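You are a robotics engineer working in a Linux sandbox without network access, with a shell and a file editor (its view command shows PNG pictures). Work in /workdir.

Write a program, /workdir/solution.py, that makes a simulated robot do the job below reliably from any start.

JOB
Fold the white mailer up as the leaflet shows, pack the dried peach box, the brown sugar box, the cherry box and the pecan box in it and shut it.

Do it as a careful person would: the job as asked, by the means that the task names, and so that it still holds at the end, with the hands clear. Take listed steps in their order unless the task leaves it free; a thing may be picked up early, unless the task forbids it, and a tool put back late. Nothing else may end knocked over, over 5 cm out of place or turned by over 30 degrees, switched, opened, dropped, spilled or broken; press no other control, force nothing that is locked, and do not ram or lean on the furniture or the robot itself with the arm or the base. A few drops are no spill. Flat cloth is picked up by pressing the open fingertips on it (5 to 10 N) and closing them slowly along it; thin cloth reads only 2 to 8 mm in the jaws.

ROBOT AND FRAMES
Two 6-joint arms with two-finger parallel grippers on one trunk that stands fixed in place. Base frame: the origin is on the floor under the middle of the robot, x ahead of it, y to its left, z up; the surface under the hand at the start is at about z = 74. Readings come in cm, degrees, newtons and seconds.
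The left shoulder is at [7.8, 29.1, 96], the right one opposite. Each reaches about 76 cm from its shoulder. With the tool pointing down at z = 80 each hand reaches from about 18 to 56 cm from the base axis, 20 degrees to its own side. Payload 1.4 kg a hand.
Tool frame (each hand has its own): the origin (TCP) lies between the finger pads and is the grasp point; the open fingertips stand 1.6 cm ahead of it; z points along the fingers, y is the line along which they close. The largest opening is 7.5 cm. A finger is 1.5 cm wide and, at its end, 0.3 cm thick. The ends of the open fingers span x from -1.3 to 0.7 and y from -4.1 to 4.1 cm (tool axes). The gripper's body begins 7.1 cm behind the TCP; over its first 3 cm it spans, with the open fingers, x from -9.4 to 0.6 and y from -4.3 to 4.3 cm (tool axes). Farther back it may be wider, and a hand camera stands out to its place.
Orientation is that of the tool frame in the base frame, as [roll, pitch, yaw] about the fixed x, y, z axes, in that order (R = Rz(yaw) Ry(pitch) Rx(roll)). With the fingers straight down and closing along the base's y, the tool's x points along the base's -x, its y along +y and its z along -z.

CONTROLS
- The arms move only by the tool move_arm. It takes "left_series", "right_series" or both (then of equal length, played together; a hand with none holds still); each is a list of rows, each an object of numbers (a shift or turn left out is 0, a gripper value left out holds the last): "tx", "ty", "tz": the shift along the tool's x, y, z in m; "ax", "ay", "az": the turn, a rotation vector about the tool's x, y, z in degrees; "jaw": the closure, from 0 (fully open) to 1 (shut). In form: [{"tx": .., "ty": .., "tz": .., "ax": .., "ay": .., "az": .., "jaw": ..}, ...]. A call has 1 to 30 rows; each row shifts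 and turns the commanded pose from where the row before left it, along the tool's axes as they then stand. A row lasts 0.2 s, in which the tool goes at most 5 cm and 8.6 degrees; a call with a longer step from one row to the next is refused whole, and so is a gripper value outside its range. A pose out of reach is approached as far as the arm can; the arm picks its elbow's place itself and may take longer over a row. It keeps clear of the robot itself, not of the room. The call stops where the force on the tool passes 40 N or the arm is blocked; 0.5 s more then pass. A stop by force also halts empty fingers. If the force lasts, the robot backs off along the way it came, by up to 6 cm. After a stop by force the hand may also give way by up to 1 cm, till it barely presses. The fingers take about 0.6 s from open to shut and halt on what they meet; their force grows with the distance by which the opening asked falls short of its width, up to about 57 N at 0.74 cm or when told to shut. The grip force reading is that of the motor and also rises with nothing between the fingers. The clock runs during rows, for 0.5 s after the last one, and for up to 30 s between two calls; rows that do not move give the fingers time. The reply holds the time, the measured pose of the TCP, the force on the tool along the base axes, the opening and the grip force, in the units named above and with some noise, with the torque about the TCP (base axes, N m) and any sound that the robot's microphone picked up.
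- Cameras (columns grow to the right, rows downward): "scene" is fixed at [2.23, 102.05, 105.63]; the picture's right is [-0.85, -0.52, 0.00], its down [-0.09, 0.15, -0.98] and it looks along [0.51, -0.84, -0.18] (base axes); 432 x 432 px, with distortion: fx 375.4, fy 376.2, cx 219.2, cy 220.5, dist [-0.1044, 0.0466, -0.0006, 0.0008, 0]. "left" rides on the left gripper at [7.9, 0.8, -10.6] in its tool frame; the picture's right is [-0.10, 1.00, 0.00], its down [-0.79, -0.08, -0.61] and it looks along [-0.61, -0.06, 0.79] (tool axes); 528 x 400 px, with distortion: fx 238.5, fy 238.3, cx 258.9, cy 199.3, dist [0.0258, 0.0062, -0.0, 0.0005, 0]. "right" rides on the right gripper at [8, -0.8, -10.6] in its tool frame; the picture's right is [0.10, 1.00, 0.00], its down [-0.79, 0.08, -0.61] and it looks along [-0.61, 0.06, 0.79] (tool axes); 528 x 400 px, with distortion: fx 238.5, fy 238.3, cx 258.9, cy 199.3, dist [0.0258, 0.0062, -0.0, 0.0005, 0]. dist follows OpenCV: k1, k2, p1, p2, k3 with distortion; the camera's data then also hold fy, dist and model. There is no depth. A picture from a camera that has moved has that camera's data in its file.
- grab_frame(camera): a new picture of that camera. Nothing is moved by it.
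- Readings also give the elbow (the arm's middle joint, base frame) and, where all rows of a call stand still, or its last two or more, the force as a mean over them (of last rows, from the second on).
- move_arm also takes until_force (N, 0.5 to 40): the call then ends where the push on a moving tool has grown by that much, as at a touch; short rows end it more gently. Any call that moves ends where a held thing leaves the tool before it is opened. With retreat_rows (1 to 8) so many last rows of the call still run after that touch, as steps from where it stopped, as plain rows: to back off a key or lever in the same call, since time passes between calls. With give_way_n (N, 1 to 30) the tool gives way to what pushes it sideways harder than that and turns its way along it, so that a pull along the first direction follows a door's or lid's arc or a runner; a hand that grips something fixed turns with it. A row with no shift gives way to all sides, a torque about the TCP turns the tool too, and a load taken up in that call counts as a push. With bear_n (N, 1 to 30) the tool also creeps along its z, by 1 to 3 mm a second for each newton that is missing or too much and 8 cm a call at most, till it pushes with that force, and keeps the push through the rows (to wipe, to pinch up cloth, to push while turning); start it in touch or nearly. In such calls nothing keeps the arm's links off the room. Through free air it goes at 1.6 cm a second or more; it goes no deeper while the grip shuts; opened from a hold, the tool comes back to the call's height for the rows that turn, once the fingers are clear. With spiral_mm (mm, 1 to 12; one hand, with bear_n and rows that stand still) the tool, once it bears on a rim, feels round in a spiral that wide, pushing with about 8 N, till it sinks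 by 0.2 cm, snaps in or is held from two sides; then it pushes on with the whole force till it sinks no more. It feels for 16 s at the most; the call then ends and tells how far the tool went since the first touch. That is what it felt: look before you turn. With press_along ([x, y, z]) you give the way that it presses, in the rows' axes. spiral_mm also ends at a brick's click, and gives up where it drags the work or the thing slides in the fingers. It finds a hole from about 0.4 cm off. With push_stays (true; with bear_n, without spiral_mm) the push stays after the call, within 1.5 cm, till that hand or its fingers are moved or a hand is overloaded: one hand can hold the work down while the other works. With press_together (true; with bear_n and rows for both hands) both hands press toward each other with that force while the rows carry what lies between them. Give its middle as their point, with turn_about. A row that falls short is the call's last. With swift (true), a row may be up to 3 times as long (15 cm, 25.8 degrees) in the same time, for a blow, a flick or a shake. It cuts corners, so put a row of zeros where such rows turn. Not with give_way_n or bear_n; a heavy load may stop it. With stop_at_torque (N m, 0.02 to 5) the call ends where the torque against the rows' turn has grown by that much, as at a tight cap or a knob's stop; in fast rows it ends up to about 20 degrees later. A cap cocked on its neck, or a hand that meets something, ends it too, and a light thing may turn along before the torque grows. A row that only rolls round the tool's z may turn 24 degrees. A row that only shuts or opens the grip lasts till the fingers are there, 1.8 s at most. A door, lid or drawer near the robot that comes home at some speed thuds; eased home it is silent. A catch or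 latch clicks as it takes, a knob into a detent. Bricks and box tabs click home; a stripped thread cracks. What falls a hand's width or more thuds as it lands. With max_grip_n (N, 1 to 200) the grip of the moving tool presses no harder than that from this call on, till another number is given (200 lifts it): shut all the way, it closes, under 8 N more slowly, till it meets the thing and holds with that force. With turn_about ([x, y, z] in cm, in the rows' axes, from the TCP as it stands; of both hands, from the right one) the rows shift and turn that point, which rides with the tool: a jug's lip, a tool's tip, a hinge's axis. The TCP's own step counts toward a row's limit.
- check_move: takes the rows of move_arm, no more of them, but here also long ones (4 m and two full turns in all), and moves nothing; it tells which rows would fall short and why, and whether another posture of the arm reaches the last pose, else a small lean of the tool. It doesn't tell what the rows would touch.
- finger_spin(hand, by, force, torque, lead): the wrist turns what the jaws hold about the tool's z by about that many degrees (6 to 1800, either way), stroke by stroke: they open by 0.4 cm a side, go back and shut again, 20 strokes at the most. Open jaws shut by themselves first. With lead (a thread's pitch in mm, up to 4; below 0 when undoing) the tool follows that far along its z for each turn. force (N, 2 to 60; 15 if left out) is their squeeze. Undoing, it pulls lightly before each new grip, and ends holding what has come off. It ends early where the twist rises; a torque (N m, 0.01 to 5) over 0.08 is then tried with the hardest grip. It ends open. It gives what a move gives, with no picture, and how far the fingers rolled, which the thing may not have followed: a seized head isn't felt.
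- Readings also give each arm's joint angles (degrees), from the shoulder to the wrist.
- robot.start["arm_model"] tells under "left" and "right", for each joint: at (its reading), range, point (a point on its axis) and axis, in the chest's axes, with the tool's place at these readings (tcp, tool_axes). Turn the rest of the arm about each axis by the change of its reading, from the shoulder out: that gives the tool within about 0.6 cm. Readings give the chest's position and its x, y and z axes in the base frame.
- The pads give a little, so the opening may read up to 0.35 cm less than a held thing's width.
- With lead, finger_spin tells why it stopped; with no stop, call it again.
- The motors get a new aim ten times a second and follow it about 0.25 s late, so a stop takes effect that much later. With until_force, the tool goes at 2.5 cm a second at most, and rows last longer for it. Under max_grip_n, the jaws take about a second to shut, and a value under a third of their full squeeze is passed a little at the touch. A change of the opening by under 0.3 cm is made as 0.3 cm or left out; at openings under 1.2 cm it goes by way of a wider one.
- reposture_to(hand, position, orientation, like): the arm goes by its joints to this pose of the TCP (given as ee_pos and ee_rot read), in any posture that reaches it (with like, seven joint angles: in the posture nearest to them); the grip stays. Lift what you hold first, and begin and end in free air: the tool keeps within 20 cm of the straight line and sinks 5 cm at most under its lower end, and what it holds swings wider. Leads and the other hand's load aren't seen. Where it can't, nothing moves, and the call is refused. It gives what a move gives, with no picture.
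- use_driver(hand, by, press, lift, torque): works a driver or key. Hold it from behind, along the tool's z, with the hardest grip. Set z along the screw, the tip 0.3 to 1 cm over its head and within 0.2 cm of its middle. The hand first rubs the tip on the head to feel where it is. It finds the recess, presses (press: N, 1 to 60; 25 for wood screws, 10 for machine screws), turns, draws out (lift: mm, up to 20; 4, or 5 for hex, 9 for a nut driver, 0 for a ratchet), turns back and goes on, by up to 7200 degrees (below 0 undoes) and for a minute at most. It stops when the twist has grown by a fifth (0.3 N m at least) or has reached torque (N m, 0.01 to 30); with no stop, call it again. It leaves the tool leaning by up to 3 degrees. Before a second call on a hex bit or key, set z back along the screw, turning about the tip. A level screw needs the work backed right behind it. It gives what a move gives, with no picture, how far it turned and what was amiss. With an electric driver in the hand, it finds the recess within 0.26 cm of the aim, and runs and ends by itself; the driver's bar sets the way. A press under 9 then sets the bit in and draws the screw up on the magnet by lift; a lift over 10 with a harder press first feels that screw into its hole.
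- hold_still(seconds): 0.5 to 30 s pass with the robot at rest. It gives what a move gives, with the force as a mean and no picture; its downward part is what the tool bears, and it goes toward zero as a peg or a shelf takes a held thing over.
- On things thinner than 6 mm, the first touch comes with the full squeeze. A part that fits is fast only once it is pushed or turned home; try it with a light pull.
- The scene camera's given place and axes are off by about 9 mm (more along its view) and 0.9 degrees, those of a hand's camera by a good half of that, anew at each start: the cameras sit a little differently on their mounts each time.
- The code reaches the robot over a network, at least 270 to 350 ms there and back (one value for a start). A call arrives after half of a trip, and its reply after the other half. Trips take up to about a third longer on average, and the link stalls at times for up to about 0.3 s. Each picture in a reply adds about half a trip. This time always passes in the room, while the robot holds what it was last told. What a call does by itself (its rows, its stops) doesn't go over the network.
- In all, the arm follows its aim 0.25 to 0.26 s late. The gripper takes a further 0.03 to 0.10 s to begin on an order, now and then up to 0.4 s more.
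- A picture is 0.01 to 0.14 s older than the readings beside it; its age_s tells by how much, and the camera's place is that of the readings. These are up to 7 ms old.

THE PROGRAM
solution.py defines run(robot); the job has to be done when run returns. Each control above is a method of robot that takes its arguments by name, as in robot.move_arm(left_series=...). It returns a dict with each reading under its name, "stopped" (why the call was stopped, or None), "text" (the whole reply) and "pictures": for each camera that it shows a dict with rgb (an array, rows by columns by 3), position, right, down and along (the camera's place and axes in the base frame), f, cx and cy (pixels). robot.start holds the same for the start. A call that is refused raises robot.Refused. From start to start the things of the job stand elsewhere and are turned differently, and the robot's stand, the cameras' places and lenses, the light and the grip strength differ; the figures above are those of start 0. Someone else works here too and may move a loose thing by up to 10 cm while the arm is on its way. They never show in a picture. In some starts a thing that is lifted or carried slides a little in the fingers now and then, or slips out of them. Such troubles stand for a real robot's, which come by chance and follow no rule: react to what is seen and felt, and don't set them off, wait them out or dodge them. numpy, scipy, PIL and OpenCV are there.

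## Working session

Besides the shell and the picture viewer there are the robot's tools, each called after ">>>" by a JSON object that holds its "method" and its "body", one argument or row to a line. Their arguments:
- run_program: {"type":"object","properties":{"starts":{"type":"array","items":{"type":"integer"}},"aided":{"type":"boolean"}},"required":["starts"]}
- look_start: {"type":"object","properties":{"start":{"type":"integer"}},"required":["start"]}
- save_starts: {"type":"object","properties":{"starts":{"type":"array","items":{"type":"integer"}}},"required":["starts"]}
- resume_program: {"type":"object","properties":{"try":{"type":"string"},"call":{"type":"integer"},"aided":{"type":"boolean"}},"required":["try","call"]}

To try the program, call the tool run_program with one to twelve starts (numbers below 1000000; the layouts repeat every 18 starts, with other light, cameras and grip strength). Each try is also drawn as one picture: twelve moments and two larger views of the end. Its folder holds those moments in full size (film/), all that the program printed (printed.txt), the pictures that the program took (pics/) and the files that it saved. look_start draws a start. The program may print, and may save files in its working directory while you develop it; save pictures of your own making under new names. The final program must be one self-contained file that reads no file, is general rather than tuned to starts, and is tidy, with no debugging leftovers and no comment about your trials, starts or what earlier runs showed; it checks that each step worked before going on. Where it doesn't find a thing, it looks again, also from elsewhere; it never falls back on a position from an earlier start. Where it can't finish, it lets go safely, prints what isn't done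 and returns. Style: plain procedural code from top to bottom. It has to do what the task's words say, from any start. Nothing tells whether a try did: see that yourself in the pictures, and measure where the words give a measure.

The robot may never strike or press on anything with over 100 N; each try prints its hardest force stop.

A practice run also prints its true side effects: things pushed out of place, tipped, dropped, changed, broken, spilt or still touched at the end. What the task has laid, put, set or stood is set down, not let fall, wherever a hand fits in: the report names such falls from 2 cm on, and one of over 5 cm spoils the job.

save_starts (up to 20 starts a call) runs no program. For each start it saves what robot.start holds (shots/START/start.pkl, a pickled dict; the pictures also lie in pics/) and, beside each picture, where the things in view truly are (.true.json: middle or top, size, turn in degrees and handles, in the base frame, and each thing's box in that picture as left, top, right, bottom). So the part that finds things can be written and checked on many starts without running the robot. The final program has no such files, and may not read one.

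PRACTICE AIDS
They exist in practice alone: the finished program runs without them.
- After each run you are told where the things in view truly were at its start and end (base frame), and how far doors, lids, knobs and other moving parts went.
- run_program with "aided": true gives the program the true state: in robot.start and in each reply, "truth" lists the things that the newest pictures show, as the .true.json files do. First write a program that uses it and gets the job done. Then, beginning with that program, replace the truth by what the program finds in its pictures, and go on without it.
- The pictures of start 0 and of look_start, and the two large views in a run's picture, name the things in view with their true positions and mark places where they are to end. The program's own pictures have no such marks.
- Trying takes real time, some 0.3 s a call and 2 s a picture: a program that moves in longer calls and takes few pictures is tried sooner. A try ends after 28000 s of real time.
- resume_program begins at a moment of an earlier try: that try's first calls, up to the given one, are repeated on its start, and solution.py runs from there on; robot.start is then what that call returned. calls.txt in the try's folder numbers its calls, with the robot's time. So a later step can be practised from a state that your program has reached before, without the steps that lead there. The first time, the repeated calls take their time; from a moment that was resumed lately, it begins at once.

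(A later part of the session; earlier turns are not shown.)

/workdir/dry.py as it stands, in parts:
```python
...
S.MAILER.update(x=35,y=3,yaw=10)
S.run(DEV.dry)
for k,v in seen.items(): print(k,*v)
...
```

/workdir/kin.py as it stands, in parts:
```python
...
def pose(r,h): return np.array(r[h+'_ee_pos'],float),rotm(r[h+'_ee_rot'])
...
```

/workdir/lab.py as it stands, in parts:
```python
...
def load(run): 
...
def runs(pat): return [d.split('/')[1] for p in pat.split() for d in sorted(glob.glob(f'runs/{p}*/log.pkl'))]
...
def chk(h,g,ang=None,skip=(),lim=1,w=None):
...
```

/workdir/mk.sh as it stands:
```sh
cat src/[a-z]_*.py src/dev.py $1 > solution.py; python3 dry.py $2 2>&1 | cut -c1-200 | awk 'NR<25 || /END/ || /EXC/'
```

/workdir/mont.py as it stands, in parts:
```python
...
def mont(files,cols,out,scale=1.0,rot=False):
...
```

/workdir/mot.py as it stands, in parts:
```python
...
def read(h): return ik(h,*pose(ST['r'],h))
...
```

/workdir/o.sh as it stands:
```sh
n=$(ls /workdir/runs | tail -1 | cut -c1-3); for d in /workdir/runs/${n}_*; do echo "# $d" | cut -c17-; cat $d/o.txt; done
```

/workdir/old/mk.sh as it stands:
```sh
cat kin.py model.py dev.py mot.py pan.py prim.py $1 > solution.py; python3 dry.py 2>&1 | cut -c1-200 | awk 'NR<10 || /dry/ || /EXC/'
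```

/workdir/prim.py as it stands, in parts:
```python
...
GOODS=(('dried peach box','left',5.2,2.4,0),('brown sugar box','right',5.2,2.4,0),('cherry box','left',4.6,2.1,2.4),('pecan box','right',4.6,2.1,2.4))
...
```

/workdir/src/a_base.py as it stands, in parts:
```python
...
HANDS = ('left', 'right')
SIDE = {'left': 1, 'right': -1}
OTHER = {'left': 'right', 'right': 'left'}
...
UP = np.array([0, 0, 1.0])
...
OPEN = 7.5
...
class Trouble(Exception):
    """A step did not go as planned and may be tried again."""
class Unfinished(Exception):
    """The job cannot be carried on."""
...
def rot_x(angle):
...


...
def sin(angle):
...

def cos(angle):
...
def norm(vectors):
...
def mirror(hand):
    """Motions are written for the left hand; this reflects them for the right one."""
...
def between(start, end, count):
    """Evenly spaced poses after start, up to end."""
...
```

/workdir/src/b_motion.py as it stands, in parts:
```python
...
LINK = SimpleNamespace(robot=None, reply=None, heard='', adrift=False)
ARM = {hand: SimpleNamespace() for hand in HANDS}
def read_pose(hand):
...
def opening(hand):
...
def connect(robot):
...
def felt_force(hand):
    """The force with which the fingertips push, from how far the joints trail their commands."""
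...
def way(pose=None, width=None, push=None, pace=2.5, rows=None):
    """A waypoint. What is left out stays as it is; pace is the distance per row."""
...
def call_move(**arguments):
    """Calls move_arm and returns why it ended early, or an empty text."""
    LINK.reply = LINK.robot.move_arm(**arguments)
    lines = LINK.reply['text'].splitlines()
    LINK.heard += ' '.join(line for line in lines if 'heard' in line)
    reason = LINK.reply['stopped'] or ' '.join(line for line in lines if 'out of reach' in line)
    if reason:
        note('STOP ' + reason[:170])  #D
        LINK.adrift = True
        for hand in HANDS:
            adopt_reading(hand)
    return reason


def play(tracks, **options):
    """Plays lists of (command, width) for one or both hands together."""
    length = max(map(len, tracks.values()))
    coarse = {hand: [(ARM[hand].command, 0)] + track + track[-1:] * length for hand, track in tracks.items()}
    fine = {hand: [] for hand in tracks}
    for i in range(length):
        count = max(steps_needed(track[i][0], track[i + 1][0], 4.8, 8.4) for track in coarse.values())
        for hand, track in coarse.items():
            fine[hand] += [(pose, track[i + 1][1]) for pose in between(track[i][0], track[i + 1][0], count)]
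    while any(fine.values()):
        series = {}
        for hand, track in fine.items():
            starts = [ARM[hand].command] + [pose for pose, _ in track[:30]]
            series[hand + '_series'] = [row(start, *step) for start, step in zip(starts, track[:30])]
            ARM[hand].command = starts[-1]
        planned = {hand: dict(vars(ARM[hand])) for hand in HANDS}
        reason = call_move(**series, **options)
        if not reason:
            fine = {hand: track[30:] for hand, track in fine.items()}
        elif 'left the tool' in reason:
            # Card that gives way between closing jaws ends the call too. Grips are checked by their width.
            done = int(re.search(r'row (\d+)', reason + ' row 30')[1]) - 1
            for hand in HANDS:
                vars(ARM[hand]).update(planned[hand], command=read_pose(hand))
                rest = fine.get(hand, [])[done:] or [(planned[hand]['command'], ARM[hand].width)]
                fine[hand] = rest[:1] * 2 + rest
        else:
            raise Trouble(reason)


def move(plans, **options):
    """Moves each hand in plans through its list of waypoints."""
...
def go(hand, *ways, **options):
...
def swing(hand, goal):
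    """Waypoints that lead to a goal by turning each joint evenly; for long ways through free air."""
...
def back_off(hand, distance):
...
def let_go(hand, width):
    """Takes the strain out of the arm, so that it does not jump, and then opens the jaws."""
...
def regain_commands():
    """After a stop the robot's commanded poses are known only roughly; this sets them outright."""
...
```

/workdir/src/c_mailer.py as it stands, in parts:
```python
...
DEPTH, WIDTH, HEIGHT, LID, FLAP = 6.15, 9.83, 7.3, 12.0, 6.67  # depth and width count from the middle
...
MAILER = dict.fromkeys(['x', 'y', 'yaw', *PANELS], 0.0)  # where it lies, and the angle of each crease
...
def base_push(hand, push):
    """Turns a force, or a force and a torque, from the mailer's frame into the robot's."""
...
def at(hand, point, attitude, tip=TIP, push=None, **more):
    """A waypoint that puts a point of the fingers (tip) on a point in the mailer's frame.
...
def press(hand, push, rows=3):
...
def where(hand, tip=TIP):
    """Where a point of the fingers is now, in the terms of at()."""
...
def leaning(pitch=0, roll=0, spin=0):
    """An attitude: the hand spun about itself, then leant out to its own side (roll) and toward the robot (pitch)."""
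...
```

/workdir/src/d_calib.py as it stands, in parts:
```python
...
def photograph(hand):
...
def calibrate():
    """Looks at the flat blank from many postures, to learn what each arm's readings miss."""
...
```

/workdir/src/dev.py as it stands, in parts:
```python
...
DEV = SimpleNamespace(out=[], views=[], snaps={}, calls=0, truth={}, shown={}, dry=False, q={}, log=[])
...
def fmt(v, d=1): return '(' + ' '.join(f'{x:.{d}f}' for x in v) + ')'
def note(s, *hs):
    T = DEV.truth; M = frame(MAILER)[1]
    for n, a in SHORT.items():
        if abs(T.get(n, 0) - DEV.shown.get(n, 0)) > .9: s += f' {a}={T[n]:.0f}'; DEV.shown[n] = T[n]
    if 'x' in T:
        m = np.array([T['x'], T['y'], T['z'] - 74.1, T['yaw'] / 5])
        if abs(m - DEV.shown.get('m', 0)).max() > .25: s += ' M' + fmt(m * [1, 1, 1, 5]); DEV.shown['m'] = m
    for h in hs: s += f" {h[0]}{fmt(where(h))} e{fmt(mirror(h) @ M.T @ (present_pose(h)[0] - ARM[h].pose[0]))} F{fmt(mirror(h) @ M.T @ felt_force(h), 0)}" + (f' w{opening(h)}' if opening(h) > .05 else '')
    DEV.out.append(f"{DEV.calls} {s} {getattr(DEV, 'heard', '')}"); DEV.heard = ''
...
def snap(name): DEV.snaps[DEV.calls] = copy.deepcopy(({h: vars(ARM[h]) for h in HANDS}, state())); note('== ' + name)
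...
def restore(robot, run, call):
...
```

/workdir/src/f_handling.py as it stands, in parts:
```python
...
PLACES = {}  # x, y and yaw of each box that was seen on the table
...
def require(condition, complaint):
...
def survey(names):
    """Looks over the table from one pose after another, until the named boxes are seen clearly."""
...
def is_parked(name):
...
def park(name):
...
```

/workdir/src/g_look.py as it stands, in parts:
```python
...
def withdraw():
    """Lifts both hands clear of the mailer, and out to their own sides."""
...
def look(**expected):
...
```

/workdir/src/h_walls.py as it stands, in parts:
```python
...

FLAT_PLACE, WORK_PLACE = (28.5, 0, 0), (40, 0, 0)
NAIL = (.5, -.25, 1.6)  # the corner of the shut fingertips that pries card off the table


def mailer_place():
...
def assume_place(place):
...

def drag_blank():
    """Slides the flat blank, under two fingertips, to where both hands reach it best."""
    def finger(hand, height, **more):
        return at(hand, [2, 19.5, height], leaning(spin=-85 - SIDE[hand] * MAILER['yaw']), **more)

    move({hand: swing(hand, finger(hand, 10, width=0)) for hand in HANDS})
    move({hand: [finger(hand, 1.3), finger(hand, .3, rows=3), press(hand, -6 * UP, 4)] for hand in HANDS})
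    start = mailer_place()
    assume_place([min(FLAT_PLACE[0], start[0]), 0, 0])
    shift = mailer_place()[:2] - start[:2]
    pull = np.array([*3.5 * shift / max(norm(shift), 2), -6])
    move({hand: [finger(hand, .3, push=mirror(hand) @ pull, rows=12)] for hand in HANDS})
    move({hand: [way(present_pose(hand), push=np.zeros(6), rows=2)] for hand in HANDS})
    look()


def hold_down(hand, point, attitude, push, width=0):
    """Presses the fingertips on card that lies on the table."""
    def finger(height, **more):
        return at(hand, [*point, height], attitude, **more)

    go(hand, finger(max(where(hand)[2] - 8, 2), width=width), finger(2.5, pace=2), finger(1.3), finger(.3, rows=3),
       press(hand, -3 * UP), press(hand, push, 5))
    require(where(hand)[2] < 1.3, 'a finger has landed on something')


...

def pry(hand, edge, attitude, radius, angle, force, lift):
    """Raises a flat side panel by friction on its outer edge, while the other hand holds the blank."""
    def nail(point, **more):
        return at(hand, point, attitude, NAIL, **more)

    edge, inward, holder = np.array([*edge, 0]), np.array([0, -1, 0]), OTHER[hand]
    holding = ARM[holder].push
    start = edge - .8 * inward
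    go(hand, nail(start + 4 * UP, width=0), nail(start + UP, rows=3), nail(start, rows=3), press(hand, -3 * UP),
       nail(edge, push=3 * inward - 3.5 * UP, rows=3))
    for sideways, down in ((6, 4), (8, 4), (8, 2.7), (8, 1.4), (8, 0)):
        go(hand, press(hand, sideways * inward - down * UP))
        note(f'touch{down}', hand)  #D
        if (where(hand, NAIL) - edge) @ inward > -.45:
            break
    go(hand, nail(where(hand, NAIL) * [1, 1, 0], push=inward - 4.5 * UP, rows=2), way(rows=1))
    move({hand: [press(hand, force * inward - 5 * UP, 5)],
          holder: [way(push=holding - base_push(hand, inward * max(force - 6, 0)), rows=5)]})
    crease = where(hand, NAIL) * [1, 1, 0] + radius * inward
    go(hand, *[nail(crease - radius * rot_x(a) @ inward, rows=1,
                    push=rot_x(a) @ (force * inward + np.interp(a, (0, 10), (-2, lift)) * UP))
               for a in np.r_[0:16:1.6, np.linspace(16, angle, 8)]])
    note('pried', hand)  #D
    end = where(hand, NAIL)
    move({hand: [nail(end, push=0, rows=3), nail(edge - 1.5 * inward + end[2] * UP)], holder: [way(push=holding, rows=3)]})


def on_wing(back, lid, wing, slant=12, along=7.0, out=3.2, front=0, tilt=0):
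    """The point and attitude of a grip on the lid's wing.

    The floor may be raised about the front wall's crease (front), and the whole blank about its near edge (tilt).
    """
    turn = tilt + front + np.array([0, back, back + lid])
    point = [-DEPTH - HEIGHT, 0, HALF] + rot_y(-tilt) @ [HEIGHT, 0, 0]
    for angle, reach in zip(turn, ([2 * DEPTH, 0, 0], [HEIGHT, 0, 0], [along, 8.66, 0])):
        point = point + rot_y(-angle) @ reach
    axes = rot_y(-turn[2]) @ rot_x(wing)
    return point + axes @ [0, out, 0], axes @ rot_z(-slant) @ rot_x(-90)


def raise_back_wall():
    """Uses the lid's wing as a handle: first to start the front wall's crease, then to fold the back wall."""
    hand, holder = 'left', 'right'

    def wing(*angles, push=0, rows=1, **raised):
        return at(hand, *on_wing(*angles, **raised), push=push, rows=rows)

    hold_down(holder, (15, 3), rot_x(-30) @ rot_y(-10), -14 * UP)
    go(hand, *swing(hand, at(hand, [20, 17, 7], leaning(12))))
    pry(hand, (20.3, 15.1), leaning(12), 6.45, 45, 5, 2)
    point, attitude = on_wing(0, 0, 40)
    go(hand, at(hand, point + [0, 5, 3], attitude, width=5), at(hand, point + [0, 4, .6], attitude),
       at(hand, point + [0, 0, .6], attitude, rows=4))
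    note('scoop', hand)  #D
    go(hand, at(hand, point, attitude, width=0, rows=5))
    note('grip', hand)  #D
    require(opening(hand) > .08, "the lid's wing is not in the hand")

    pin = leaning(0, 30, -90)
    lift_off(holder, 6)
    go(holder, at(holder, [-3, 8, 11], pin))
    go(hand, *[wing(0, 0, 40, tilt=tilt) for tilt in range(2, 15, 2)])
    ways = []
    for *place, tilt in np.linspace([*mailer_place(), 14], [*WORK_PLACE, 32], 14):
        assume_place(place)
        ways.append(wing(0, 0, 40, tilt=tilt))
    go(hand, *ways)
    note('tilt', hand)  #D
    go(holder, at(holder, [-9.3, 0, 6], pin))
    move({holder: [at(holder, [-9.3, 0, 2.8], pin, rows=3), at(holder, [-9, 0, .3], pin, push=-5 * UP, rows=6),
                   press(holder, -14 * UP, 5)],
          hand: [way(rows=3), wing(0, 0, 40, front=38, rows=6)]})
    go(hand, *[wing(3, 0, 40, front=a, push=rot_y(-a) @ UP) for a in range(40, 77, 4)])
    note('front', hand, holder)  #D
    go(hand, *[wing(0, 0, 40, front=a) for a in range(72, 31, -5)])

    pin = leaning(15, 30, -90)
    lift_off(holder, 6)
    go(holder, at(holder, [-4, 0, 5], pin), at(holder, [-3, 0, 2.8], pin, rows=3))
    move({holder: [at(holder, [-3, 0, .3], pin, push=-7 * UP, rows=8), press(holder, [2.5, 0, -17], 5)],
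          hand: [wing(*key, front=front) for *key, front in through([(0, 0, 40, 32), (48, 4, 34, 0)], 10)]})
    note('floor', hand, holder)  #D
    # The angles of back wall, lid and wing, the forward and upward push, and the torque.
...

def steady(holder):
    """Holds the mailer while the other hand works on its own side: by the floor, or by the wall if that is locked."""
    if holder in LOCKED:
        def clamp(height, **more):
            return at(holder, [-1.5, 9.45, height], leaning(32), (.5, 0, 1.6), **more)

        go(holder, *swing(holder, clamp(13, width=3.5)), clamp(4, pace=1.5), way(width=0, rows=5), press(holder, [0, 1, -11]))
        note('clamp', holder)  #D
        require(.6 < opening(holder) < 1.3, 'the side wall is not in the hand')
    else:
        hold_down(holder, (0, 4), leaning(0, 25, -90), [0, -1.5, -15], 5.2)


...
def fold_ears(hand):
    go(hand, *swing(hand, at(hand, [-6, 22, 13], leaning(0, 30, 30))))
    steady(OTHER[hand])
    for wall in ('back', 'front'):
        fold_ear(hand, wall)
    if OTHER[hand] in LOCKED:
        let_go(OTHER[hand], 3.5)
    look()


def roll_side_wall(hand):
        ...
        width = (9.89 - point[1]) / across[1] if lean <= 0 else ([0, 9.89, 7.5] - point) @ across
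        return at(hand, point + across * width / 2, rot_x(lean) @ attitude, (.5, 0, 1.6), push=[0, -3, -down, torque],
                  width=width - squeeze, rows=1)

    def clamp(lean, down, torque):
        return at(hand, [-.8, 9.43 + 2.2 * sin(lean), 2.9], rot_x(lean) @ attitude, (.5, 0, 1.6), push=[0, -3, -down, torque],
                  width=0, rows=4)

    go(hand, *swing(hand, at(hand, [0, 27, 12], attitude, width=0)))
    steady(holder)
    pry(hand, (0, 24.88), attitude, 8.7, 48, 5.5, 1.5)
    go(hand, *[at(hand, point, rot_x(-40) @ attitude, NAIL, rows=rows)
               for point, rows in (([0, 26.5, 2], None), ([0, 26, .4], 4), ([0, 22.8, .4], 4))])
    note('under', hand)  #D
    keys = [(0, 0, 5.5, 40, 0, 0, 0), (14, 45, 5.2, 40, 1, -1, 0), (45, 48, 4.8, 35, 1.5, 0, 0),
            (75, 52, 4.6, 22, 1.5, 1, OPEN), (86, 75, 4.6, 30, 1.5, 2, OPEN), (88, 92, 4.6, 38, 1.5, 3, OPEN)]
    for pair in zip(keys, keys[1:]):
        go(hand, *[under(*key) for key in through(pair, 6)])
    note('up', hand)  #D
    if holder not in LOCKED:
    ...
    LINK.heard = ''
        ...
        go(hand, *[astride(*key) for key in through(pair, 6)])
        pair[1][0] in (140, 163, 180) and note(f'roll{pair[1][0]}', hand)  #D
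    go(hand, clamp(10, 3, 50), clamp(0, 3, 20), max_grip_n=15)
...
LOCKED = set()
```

>>> {"method": "resume_program", "body": {
  "try": "081_start9",
  "call": 119,
  "aided": true
}}

```text
start 9: the program ran to its end; ended at 377 s after 40 calls; force stops 0; side effects: none; picture: runs/082_start9/film.png
truly, at the start (base frame, cm): white mailer middle [32.7, -8.9, 74.1], turned -96.0 degrees; dried peach box middle [49.9, 15.7, 75.2], turned -158.0 degrees; white mailer inside top [33.1, -9.0, 74.3], turned -96.0 degrees; brown sugar box middle [58.2, -31.2, 75.2], turned -18.0 degrees; cherry box middle [38.1, 25.1, 75.0], turned 136.0 degrees; pecan box middle [53.8, -42.3, 75.0], turned -35.0 degrees; white mailer left front ear middle [24.4, 4.3, 74.1], turned to -0.0 degrees (shut 90.0, open 0.0); white mailer left outer wall middle [34.1, 4.5, 74.1], turned to 0.0 degrees (shut 90.0, open 0.0); white mailer left wall top middle [34.5, 8.5, 74.1], turned to 0.0 degrees (shut 90.0, open 0.0); white mailer right outer wall middle [31.3, -22.3, 74.1], turned to -0.0 degrees (shut 90.0, open 0.0); white mailer right front ear middle [21.8, -20.1, 74.1], turned to -0.0 degrees (shut 90.0, open 0.0); white mailer left inner wall middle [35.0, 12.4, 74.1], turned to 0.0 degrees (shut 90.0, open 0.0); white mailer right wall top middle [30.9, -26.3, 74.1], turned to 0.0 degrees (shut 90.0, open 0.0); white mailer front wall middle [23.0, -7.9, 74.1], turned to 0.0 degrees (shut 90.0, open 0.0); white mailer right inner wall middle [30.5, -30.2, 74.1], turned to 0.0 degrees (shut 90.0, open 0.0); white mailer right back ear middle [41.1, -22.1, 74.1], turned to 0.0 degrees (shut 90.0, open 0.0)
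truly, at the end (base frame, cm): white mailer middle [30.5, -1.0, 74.2], turned -95.0 degrees; dried peach box middle [42.3, 39.2, 75.2], turned 180.0 degrees; white mailer inside top [30.9, -1.1, 74.3], turned -95.0 degrees; brown sugar box middle [44.2, -38.5, 75.2], turned 2.0 degrees; cherry box middle [31.5, 39.4, 75.0], turned -180.0 degrees; pecan box middle [33.5, -39.5, 75.0], turned 0.0 degrees; white mailer left outer wall middle [31.8, 12.4, 74.2], turned to 0.0 degrees (shut 90.0, open 0.0); white mailer right outer wall middle [29.2, -14.5, 74.2], turned to -0.0 degrees (shut 90.0, open 0.0); white mailer left wall top middle [32.1, 16.4, 74.2], turned to -0.0 degrees (shut 90.0, open 0.0); white mailer right wall top middle [28.8, -18.4, 74.2], turned to -0.0 degrees (shut 90.0, open 0.0); white mailer right inner wall middle [28.5, -22.4, 74.2], turned to 0.0 degrees (shut 90.0, open 0.0); white mailer left inner wall middle [32.5, 20.3, 74.2], turned to 0.0 degrees (shut 90.0, open 0.0); white mailer left front ear middle [22.0, 12.1, 74.2], turned to 0.0 degrees (shut 90.0, open 0.0); white mailer right front ear middle [19.7, -12.3, 74.2], turned to 0.0 degrees (shut 90.0, open 0.0); white mailer right back ear middle [38.9, -14.2, 74.2], turned to 0.0 degrees (shut 90.0, open 0.0); white mailer left back ear middle [41.3, 10.2, 74.2], turned to 0.1 degrees (shut 90.0, open 0.0)
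truly, parts that move: white mailer left front ear turns from 90 (shut) to 0 (open) degrees: -0 at the start, -0 to -0 on the way, 0 at the end; white mailer left outer wall turns from 90 (shut) to 0 (open) degrees: 0 at the start, 0 to 0 on the way, 0 at the end; white mailer left wall top turns from 90 (shut) to 0 (open) degrees: 0 at the start, 0 to 0 on the way, -0 at the end; white mailer right outer wall turns from 90 (shut) to 0 (open) degrees: -0 at the start, -0 to -0 on the way, -0 at the end; white mailer right front ear turns from 90 (shut) to 0 (open) degrees: -0 at the start, -0 to -0 on the way, 0 at the end; white mailer left inner wall turns from 90 (shut) to 0 (open) degrees: 0 at the start, 0 to 0 on the way, 0 at the end; white mailer right wall top turns from 90 (shut) to 0 (open) degrees: 0 at the start, 0 to 0 on the way, -0 at the end; white mailer front wall turns from 90 (shut) to 0 (open) degrees: 0 at the start, 0 to 0 on the way, 0 at the end
```

```bash
cd /workdir && sh o.sh
```

```text
082_start9
127 roll 8 f 8 pad 1 (20.8 15.2 0.2) (21.5 13.8 3.7) lW=35 M(30.3 -0.8 0.1 -6.9) 
129    rest lW=15 
132 roll 8 f 6 pad 1 (20.2 14.4 0.0) (20.5 11.0 3.5) lW=62 
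134    rest lW=30 
137 roll 8 f 4 pad 1 (20.4 13.2 -0.0) (20.8 11.6 3.4) lW=57 
139    rest lW=30 
147 roll 12 f 8 pad 0 (20.4 15.3 0.1) (19.5 9.9 4.2) rW=9 
149    rest rW=7 
152 roll 12 f 6 pad 0 (20.2 15.1 0.1) (20.3 13.5 3.7) rW=43 
154    rest rW=10 
157 roll 12 f 4 pad 0 (20.1 15.0 0.1) (20.2 13.2 3.6) rW=46 
159    rest rW=10 M(30.5 -1.0 0.1 -5.1) 
END real 153 cpu 1
```

```bash
cd /workdir && grep -E "ear|pinch|open|off|free" runs/060_start2/o.txt | cut -c1-150 | head -12; cat > t8.py <<'E'
from lab import *
h='left'; assume_place((40,0,0)); A=dict(B=88,L=-45,lW=22,lbe=-45,F=90,lfe=-39); R=leaning(0,44,84); sign=-1
def behind(angle):
    normal = np.array([sign * cos(angle), -sin(angle), 0])
    point = np.array([sign * (4.3 * sin(angle) - DEPTH), 9.5 + 4.3 * cos(angle), 3]) - .3 * normal
    width = max(0, sign * point[0] + DEPTH + np.interp(angle, (90, 125), (1.8, .3)))
    return at(h, point, R, (0, -sign * (width / 2 + .1), 1.6), width=width, rows=1)
for p in ([12.3,21,6],[12.3,16,3.5],[11.7,12.5,3.5]): print(p,chk(h,at(h,p,R),A,lim=1.5))
for a in (-45,-15,15,45,85,125,166): print(a,round(behind(a).width,1),chk(h,behind(a),dict(A,lbe=a),lim=1.5))
a=at(h,[-6,22,13],leaning(0,30,30)).pose
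for P in between(a,at(h,[12.3,21,6],R).pose,4): print(chk(h,way(P),A,lim=2))
E
python3 t8.py
cat > x2.py <<'E'
def main(robot):
    restore(robot, '081_start3', 175); hand='left'; sign=-1; attitude=leaning(0,44,84); note('at',*HANDS); photograph(hand)
    def behind(angle, force):
        normal = np.array([sign * cos(angle), -sin(angle), 0])
        point = np.array([sign * (4.3 * sin(angle) - DEPTH), 9.5 + 4.3 * cos(angle), 3]) - .3 * normal
        width = max(0, sign * point[0] + DEPTH + np.interp(angle, (90, 125), (1.8, .3)))
        return at(hand, point, attitude, (0, -sign * (width / 2 + .1), 1.6), push=force * normal * [angle < 90, 1, 0],
                  width=width, rows=1)
    for a in range(-45,100,30):
        go(hand, *[behind(angle, np.interp(angle, (-30, 0), (0, 2))) for angle in range(a, a+30, 10)]); photograph(hand); note(f'{a+20}',hand)
E
sh mk.sh x2.py; sed -n 172,178p runs/081_start3/calls.txt | cut -c1-100
```

```text
50 free F=90 lfe=-40 rfe=-40 
56 ear l(4.5 7.1 2.9) e(-0.4 0.0 -0.2) F(0 -2 -1) w4.05 B=86 L=-47 lbe=126 M[39.9, -0.1, 74.1] 3 t0 
58 pinch l(5.8 6.0 2.6) e(0.1 0.6 -0.5) F(1 -3 -1) w1.75 B=84 L=-54 lbe=162 lW=30 
59 open l(2.5 7.3 2.2) e(0.1 0.3 -0.5) F(-1 -1 0) w7.45 B=90 lbe=93 lW=21 
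60 off l(3.0 7.2 2.5) e(0.2 -0.1 -0.2) F(-0 1 1) w7.45 B=88 
61 free 
64 ear l(-4.7 7.6 2.8) e(-0.0 0.1 -0.1) F(0 -3 -1) w3.95 F=86 B=88 lfe=125 M[40.0, -0.2, 74.1] 3 t0 
65 pinch l(-6.0 5.8 2.8) e(-0.3 0.3 -0.1) F(0 -1 0) w1.4 F=87 lfe=168 
66 open l(-4.6 6.4 3.1) e(-0.4 -0.1 -0.0) F(1 1 0) w3.95 lfe=138 
67 free F=91 lfe=86 
76 free lt=13 lI=5 
95 free l(-0.6 8.3 3.7) e(-0.2 -1.0 -0.2) F(0 -1 0) w3.02 lt=91 lI=61 M[40.1, -0.2, 74.1] 3 t0 
[12.3, 21, 6] [-8 63 66 59 47 73] m29 z4.6 
[12.3, 16, 3.5] [-2 63 72 47 46 81] m34 z2.1 
[11.7, 12.5, 3.5] [ 2 60 77 40 46 87] m31 z2.1 fin-lbe:0.2
-45 0 [ 2 57 86 35 46 87] m31 z1.6 fin-lbe:-0.4 cam-lW:1.1
-15 0.4 [ 1 54 91 33 46 85] m33 z1.6 fin-lbe:-0.3 fin-lI:1.0
15 2.6 [ 1 52 95 32 46 85] m33 z1.6 fin-lbe:-0.4 fin-lI:1.0
45 4.6 [ 2 51 99 28 46 87] m31 z1.6 fin-lbe:-0.2 fin-lI:1.0
85 6.1 [  6  49 102  23  46  93] m25 z1.6 fin-B:1.4 fin-lbe:-0.2 fin-lt:1.4 fin-lI:1.0
125 4.0 [ 10  48 104  18  47  98] m20 z1.6 fin-B:-0.0 fin-L:0.8 fin-lbe:-0.1 fin-lO:1.2 fin-lt:1.1 fin-lI:1.0 fin-lW:0.0 body-lW:-0.0
166 1.6 [ 12  51 100  18  47 101] m17 z1.6 fin-B:-0.1 fin-L:-0.1 body-L:1.2 fin-lbe:0.0 fin-lO:1.0 fin-lt:1.0 fin-lI:1.3 fin-lW:-0.3 body-lW:-1.1 wr-lW:0.9 rod-lW:0.7
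[ -7  30 104  52  57  35] m36 z12.5 
[-8 42 92 54 54 46] m34 z9.6 
[-8 52 80 56 50 59] m32 z6.9 
[-8 63 66 59 47 73] m29 z4.6 
END real 0 cpu 0 180
172 404.7 s grab_frame
173 409.9 s move_arm
174 415.6 s move_arm
175 420.2 s move_arm
176 424.8 s move_arm
177 427.1 s move_arm
178 431.1 s hold_still
```

>>> {"method": "resume_program", "body": {
  "try": "081_start3",
  "call": 175,
  "aided": true
}}

```text
start 3: the program ran to its end; ended at 431 s after 11 calls; force stops 0; side effects: gift is still touched; gift left back ear is still touched; picture: runs/083_start3/film.png
truly, at the start (base frame, cm): white mailer middle [41.4, 12.7, 74.1], turned -93.0 degrees; dried peach box middle [43.8, 47.1, 75.2], turned -127.0 degrees; white mailer inside top [41.8, 12.7, 74.3], turned -93.0 degrees; brown sugar box middle [59.0, -24.7, 75.2], turned -115.0 degrees; cherry box middle [56.9, 33.0, 75.0], turned 15.0 degrees; pecan box middle [48.6, -16.8, 75.0], turned -150.0 degrees; white mailer left front ear middle [32.4, 25.5, 74.1], turned to -0.0 degrees (shut 90.0, open 0.0); white mailer front wall middle [31.6, 13.3, 74.1], turned to 0.0 degrees (shut 90.0, open 0.0); white mailer left outer wall middle [42.2, 26.2, 74.1], turned to 0.0 degrees (shut 90.0, open 0.0); white mailer left wall top middle [42.4, 30.2, 74.1], turned to 0.0 degrees (shut 90.0, open 0.0); white mailer left inner wall middle [42.6, 34.1, 74.1], turned to 0.0 degrees (shut 90.0, open 0.0); white mailer left back ear middle [51.8, 24.4, 74.1], turned to 0.0 degrees (shut 90.0, open 0.0); white mailer right front ear middle [31.0, 1.0, 74.1], turned to -0.0 degrees (shut 90.0, open 0.0); white mailer back wall middle [51.2, 12.1, 74.1], turned to -0.0 degrees (shut 90.0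, open 0.0); white mailer right outer wall middle [40.6, -0.8, 74.1], turned to -0.0 degrees (shut 90.0, open 0.0); white mailer right wall top middle [40.4, -4.8, 74.1], turned to 0.0 degrees (shut 90.0, open 0.0)
truly, at the end (base frame, cm): white mailer middle [39.9, -0.1, 74.2], turned -89.0 degrees; dried peach box middle [43.8, 47.1, 75.2], turned -127.0 degrees; white mailer inside top [40.3, -0.1, 74.3], turned -89.0 degrees; brown sugar box middle [43.9, -38.7, 75.2], turned -179.0 degrees; cherry box middle [30.3, 38.8, 75.0], turned -62.0 degrees; pecan box middle [32.5, -38.8, 75.0], turned -178.0 degrees; white mailer left back ear middle [44.3, 12.1, 77.6], turned to 20.4 degrees (shut 90.0, open 0.0); white mailer left lid wing middle [47.9, 11.3, 86.7], turned to 22.0 degrees (shut 90.0, open 0.0); white mailer front wall middle [33.7, -0.2, 77.8], turned to 89.9 degrees (shut 90.0, open 0.0); white mailer back wall middle [45.5, 0.0, 77.8], turned to 98.0 degrees (shut 90.0, open 0.0); white mailer right outer wall middle [40.1, -13.6, 74.2], turned to 0.4 degrees (shut 90.0, open 0.0); white mailer left outer wall middle [39.6, 13.4, 74.2], turned to -0.9 degrees (shut 90.0, open 0.0); white mailer right front ear middle [32.2, -11.9, 77.7], turned to -38.8 degrees (shut 90.0, open 0.0); white mailer right back ear middle [47.7, -11.4, 77.9], turned to -45.2 degrees (shut 90.0, open 0.0); white mailer left wall top middle [39.5, 17.4, 74.1], turned to 0.7 degrees (shut 90.0, open 0.0); white mailer lid middle [48.9, 0.0, 86.0], turned to -48.3 degrees (shut 90.0, open 0.0)
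truly, parts that move: white mailer left front ear turns from 90 (shut) to 0 (open) degrees: -0 at the start, -73.9 to -0 on the way, -38.8 at the end; white mailer front wall turns from 90 (shut) to 0 (open) degrees: 0 at the start, 0 to 160.1 on the way, 89.9 at the end; white mailer left outer wall turns from 90 (shut) to 0 (open) degrees: 0 at the start, -0.9 to 1.6 on the way, -0.9 at the end; white mailer left wall top turns from 90 (shut) to 0 (open) degrees: 0 at the start, 0 to 0.7 on the way, 0.7 at the end; white mailer left inner wall turns from 90 (shut) to 0 (open) degrees: 0 at the start, 0 to 0.1 on the way, 0 at the end; white mailer left back ear turns from 90 (shut) to 0 (open) degrees: 0 at the start, -78.9 to 20.4 on the way, 20.4 at the end; white mailer right front ear turns from 90 (shut) to 0 (open) degrees: -0 at the start, -73.9 to 3.5 on the way, -38.8 at the end; white mailer back wall turns from 90 (shut) to 0 (open) degrees: -0 at the start, -0 to 161.9 on the way, 98 at the end
```

```bash
cd /workdir && sh o.sh; cat > pv.py <<'E'
from lab import *
import sys
L=load(runs(sys.argv[1])[0]); vs=eval("L['views']"+(sys.argv[2] if len(sys.argv)>2 else ''))
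mont([np.asarray(v['picture']['rgb'])[...,::-1].copy() for v in vs],min(4,(len(vs)+1)//2) if len(vs)>3 else 3,'v/a.png',.7,True); print([v['call'] for v in vs])
E
python3 pv.py 083
```

```text
083_start3
175 at F=90 B=88 L=-46 lfe=-39 lbe=-45 lW=22 rfe=-39 rbe=-45 rt=1 rI=1 M(40.2 0.0 0.0 -0.6) l(11.7 12.4 3.9) e(0.0 -0.1 0.4) F(1 0 0) r(-0.1 3.9 0.5) e(-0.1 -0.1 0.2) F(0 -1 -14) w5.18 
178 -25 B=95 lbe=-24 l(8.9 13.5 3.5) e(0.5 0.2 0.5) F(-1 -1 -1) 
180 5 B=98 lbe=12 l(6.3 13.7 3.0) e(-0.7 -0.0 -0.1) F(-1 -0 0) w1.85 
182 35 B=96 lbe=20 l(6.7 13.6 3.4) e(0.6 0.5 0.3) F(-2 -4 -2) w3.99 
184 65 B=97 M(39.9 0.0 0.1 1.1) l(7.5 12.6 4.1) e(2.1 1.2 0.9) F(-2 -7 -3) w5.51 
186 95 B=98 l(8.2 10.9 4.4) e(3.1 1.7 1.2) F(-3 -8 -3) w5.87 
END real 18 cpu 0
[176, 178, 180, 182, 184, 186]
```

View /workdir/v/a.png

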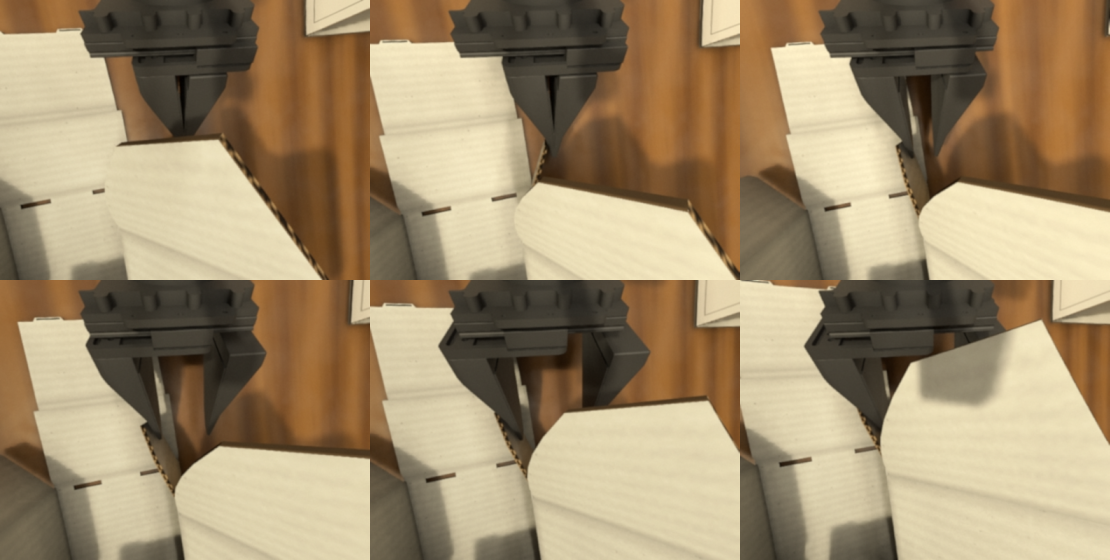

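```bash
cd /workdir && cat > ed.py <<'E'
def rep(f,a,b,n=1):
    s=open('src/'+f).read(); assert s.count(a)>=1 and (n==0 or s.count(a)==n),(f,a,s.count(a)); open('src/'+f,'w').write(s.replace(a,b))
def cut(f,a,b,new):
    s=open('src/'+f).read(); i=s.index(a); j=s.index(b,i+1) if b else len(s); open('src/'+f,'w').write(s[:i]+new+s[j:])
E
python3 - <<'E'
from ed import *
cut('b_motion.py',"            for hand in HANDS:\n                vars(ARM[hand]).update(planned","        else:\n            raise Trouble(reason)",'''            for hand in HANDS:
                vars(ARM[hand]).update(planned[hand], command=read_pose(hand))
                fine[hand] = fine.get(hand, [])[done:] or [(planned[hand]['command'], ARM[hand].width)]
            return play(fine, **options)
''')
f='h_walls.py'
rep(f,"(28.5, 0, 0)","(26, 0, 0)")
rep(f,"NAIL = (.5, -.25, 1.6)  # the corner of the shut fingertips that pries card off the table\n","")
cut(f,"def drag_blank","def hold_down",'''def drag_blank():
    """Draws the flat blank to where both hands reach it best, with a fingertip in the corner behind each side panel."""
    def finger(hand, gap, height, **more):
        return at(hand, [6.8 + gap, 15.5 + gap, height], leaning(spin=-30 - SIDE[hand] * MAILER['yaw']), **more)

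    move({hand: swing(hand, finger(hand, 1.2, 10, width=0)) for hand in HANDS})
    move({hand: [finger(hand, 1.2, 1.3), finger(hand, 1.2, 0, rows=3), press(hand, -4 * UP),
                 finger(hand, 0, 0, push=[-1, -1, -4], rows=4)] for hand in HANDS})
    assume_place(FLAT_PLACE)
    plans = {}
    for hand in HANDS:
        shift = finger(hand, 0, 0).pose[0] - ARM[hand].pose[0]
        pull = mirror(hand) @ shift * 2 / max(norm(shift), 2) + [0, -1, -4]
        plans[hand] = [finger(hand, 0, 0, push=pull, rows=16), press(hand, [0, -1, -2])]
    move(plans)
    move({hand: [finger(hand, .5, 0, push=0, rows=2)] for hand in HANDS})
    look()


''')
cut(f,"def pry(","def on_wing",'''def pry(hand, edge, radius, angle, force):
    """Raises a flat side panel by a pad's friction on its edge. Returns whether the panel is felt at the end."""
    def pad(point, **more):
        return at(hand, point, rot_x(-8) @ leaning(13), tip, **more)

    edge, inward, tip, holder = np.array([*edge, 0]), np.array([0, -1, 0]), (.5, 3, 1.6), OTHER[hand]
    start, crease, holding = edge - 1.2 * inward, edge + radius * inward, ARM[holder].push
    go(hand, pad(start + 4 * UP, width=6), pad(start + UP, rows=3), pad(start, rows=3), press(hand, -3 * UP),
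       pad(edge, push=3 * inward - 3 * UP, rows=3))
    move({hand: [press(hand, force * inward - 3 * UP, 5)],
          holder: [way(push=holding - base_push(hand, inward * (force - 5)), rows=5)]})
    note('load ' + fmt(where(hand, tip)))  #D
    go(hand, *[pad(crease - radius * rot_x(a) @ inward, rows=1,
                   push=rot_x(a) @ (np.interp(a, (20, 45), (force, 4.5)) * inward + np.interp(a, (0, 10), (-2, 1.8)) * UP))
               for a in np.r_[0:16:1.6, np.linspace(16, angle, 8)]])
    end, resisted = where(hand, tip), norm(felt_force(hand)) > 2.3
    note('pried ' + fmt(end) + fmt(felt_force(hand)))  #D
    move({hand: [pad(end, push=0, rows=3), pad(edge - 1.5 * inward + (end[2] + 2) * UP)], holder: [way(push=holding, rows=3)]})
    return resisted


''')
cut(f,"    hold_down(holder, (15, 3)","    pin = leaning(0, 30, -90)",'''    hold_down(holder, (18, 2), rot_x(-30) @ leaning(10), -16 * UP)
    point, attitude = on_wing(0, 0, 40)
    for force in (7, 9):
        go(hand, *swing(hand, at(hand, [20, 15, 8], leaning(13, 8))))
        if pry(hand, (20.3, 15.1), 6.45, 45, force):
            break
    go(hand, at(hand, point + [0, 5, 4], attitude, width=5), at(hand, point + [0, 4, .6], attitude),
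       at(hand, point + [0, 0, .6], attitude, rows=4), at(hand, point, attitude, width=0, rows=5))
    note('grip', hand)  #D
    require(opening(hand) > .08, "the lid's wing is not in the hand")

''')
rep(f,"hold_down(holder, (0, 4), leaning(0, 25, -90), [0, -1.5, -15], 5.2)","hold_down(holder, (0, 4), leaning(0, 25, -90), [0, -1.5, -16], width)")
rep(f,"def steady(holder):","def steady(holder, width):")
rep(f,"    steady(OTHER[hand])\n    for wall in ('back', 'front'):\n","""    steady(OTHER[hand], OPEN)
    for wall, pitch in (('back', -4), ('front', 4)):
        if OTHER[hand] not in LOCKED:
            # The back of a finger braces the wall; if that tipped inward, the ear would jam on the side panel.
            go(OTHER[hand], at(OTHER[hand], [0, 4, .55], leaning(pitch, 25, -90), rows=3))
            note('brace', OTHER[hand])  #D
""")
cut(f,"    steady(holder)\n    pry(","    note('under'",'''    steady(holder, 5.2)
    require(any(pry(hand, (0, 24.88), 8.7, 48, force) for force in (6.5, 8.5)), 'the side panel does not come up')
    go(hand, *[at(hand, point, rot_x(-40) @ attitude, (.5, -.25, 1.6), width=0, rows=rows)
               for point, rows in (([0, 27.5, 7], 5), ([0, 27, 2], 3), ([0, 26, .4], 3), ([0, 22.8, .4], 4))])
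''')
rep(f,"at(hand, [0, 27, 12], attitude, width=0)","at(hand, [0, 24, 12], attitude, width=0)")
rep(f,"        pair[1][0] in (140, 163, 180) and","        pair[1][0] in (163, 180) and")
rep(f,"    note('tilt', hand)  #D\n","");rep(f,"    note('front', hand, holder)  #D\n","")
rep('dev.py',"if abs(T.get(n, 0) - DEV.shown.get(n, 0)) > .9:","if abs(T.get(n, 0) - DEV.shown.get(n, 0)) > (.9 if len(a) == 1 else 2.5):")
E
cat > src/k_job.py <<'E'
# ---------------------------------------------------------------- the job

def free_hands():
    for hand in HANDS:
        let_go(hand, min(opening(hand) + 2.5, OPEN) if opening(hand) > .08 else 0)
        go(hand, back_off(hand, 2))
    withdraw()
    regain_commands()


def achieve(goal, is_done, step, *arguments, tries=3):
    """Repeats a step until what is seen shows that it has worked."""
    for _ in range(tries):
        if is_done(*arguments):
            return
        try:
            step(*arguments)
        except (Trouble, LINK.robot.Refused) as trouble:
            print(f'While trying to {goal}: {trouble}')
            note(f'TROUBLE {trouble}'[:70] + ' ' + '>'.join(f'{x.name}:{x.lineno}' for x in traceback.extract_tb(trouble.__traceback__)[1:4]))  #D
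            free_hands()
            look()
    if not is_done(*arguments):
        raise Unfinished(goal)


def blank_in_place():
    return (abs(mailer_place() - FLAT_PLACE) < [2, 2.5, 5]).all()


def wall_is_up(wall):
    return 80 < MAILER[wall] < 96


def ears_are_in(hand):
    return all(65 < MAILER[f'{hand} {wall} ear'] < 112 for wall in ('front', 'back'))


def fold_mailer():
    achieve('draw the blank close', blank_in_place, drag_blank)
    achieve('raise the back wall', lambda: wall_is_up('back'), raise_back_wall, tries=1)
    achieve('raise the front wall', lambda: wall_is_up('front'), raise_front_wall, tries=1)
    for hand in HANDS:
        achieve(f'fold the {hand} ears in', ears_are_in, fold_ears, hand, tries=1)
        achieve(f'lock the {hand} wall', lambda hand: hand in LOCKED, roll_side_wall, hand, tries=1)


E
cat > x1.py <<'E'
def main(robot):
    connect(robot)
    calibrate()
    survey(GOODS)
    for name in sorted(GOODS, key=lambda n: PLACES[n][0]):
        if not is_parked(name): park(name)
    snap('parked')
    fold_mailer()
E
sed -i "s/^S.run(DEV.dry)/G['achieve']=lambda g,d,s,*a,**k:s(*a)\nS.run(DEV.dry)/" dry.py; sh mk.sh x1.py | grep -v FAR
```

```text
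SLAB park:907>set_down:877 1.0 right 6
END real 7 cpu 7 216
```

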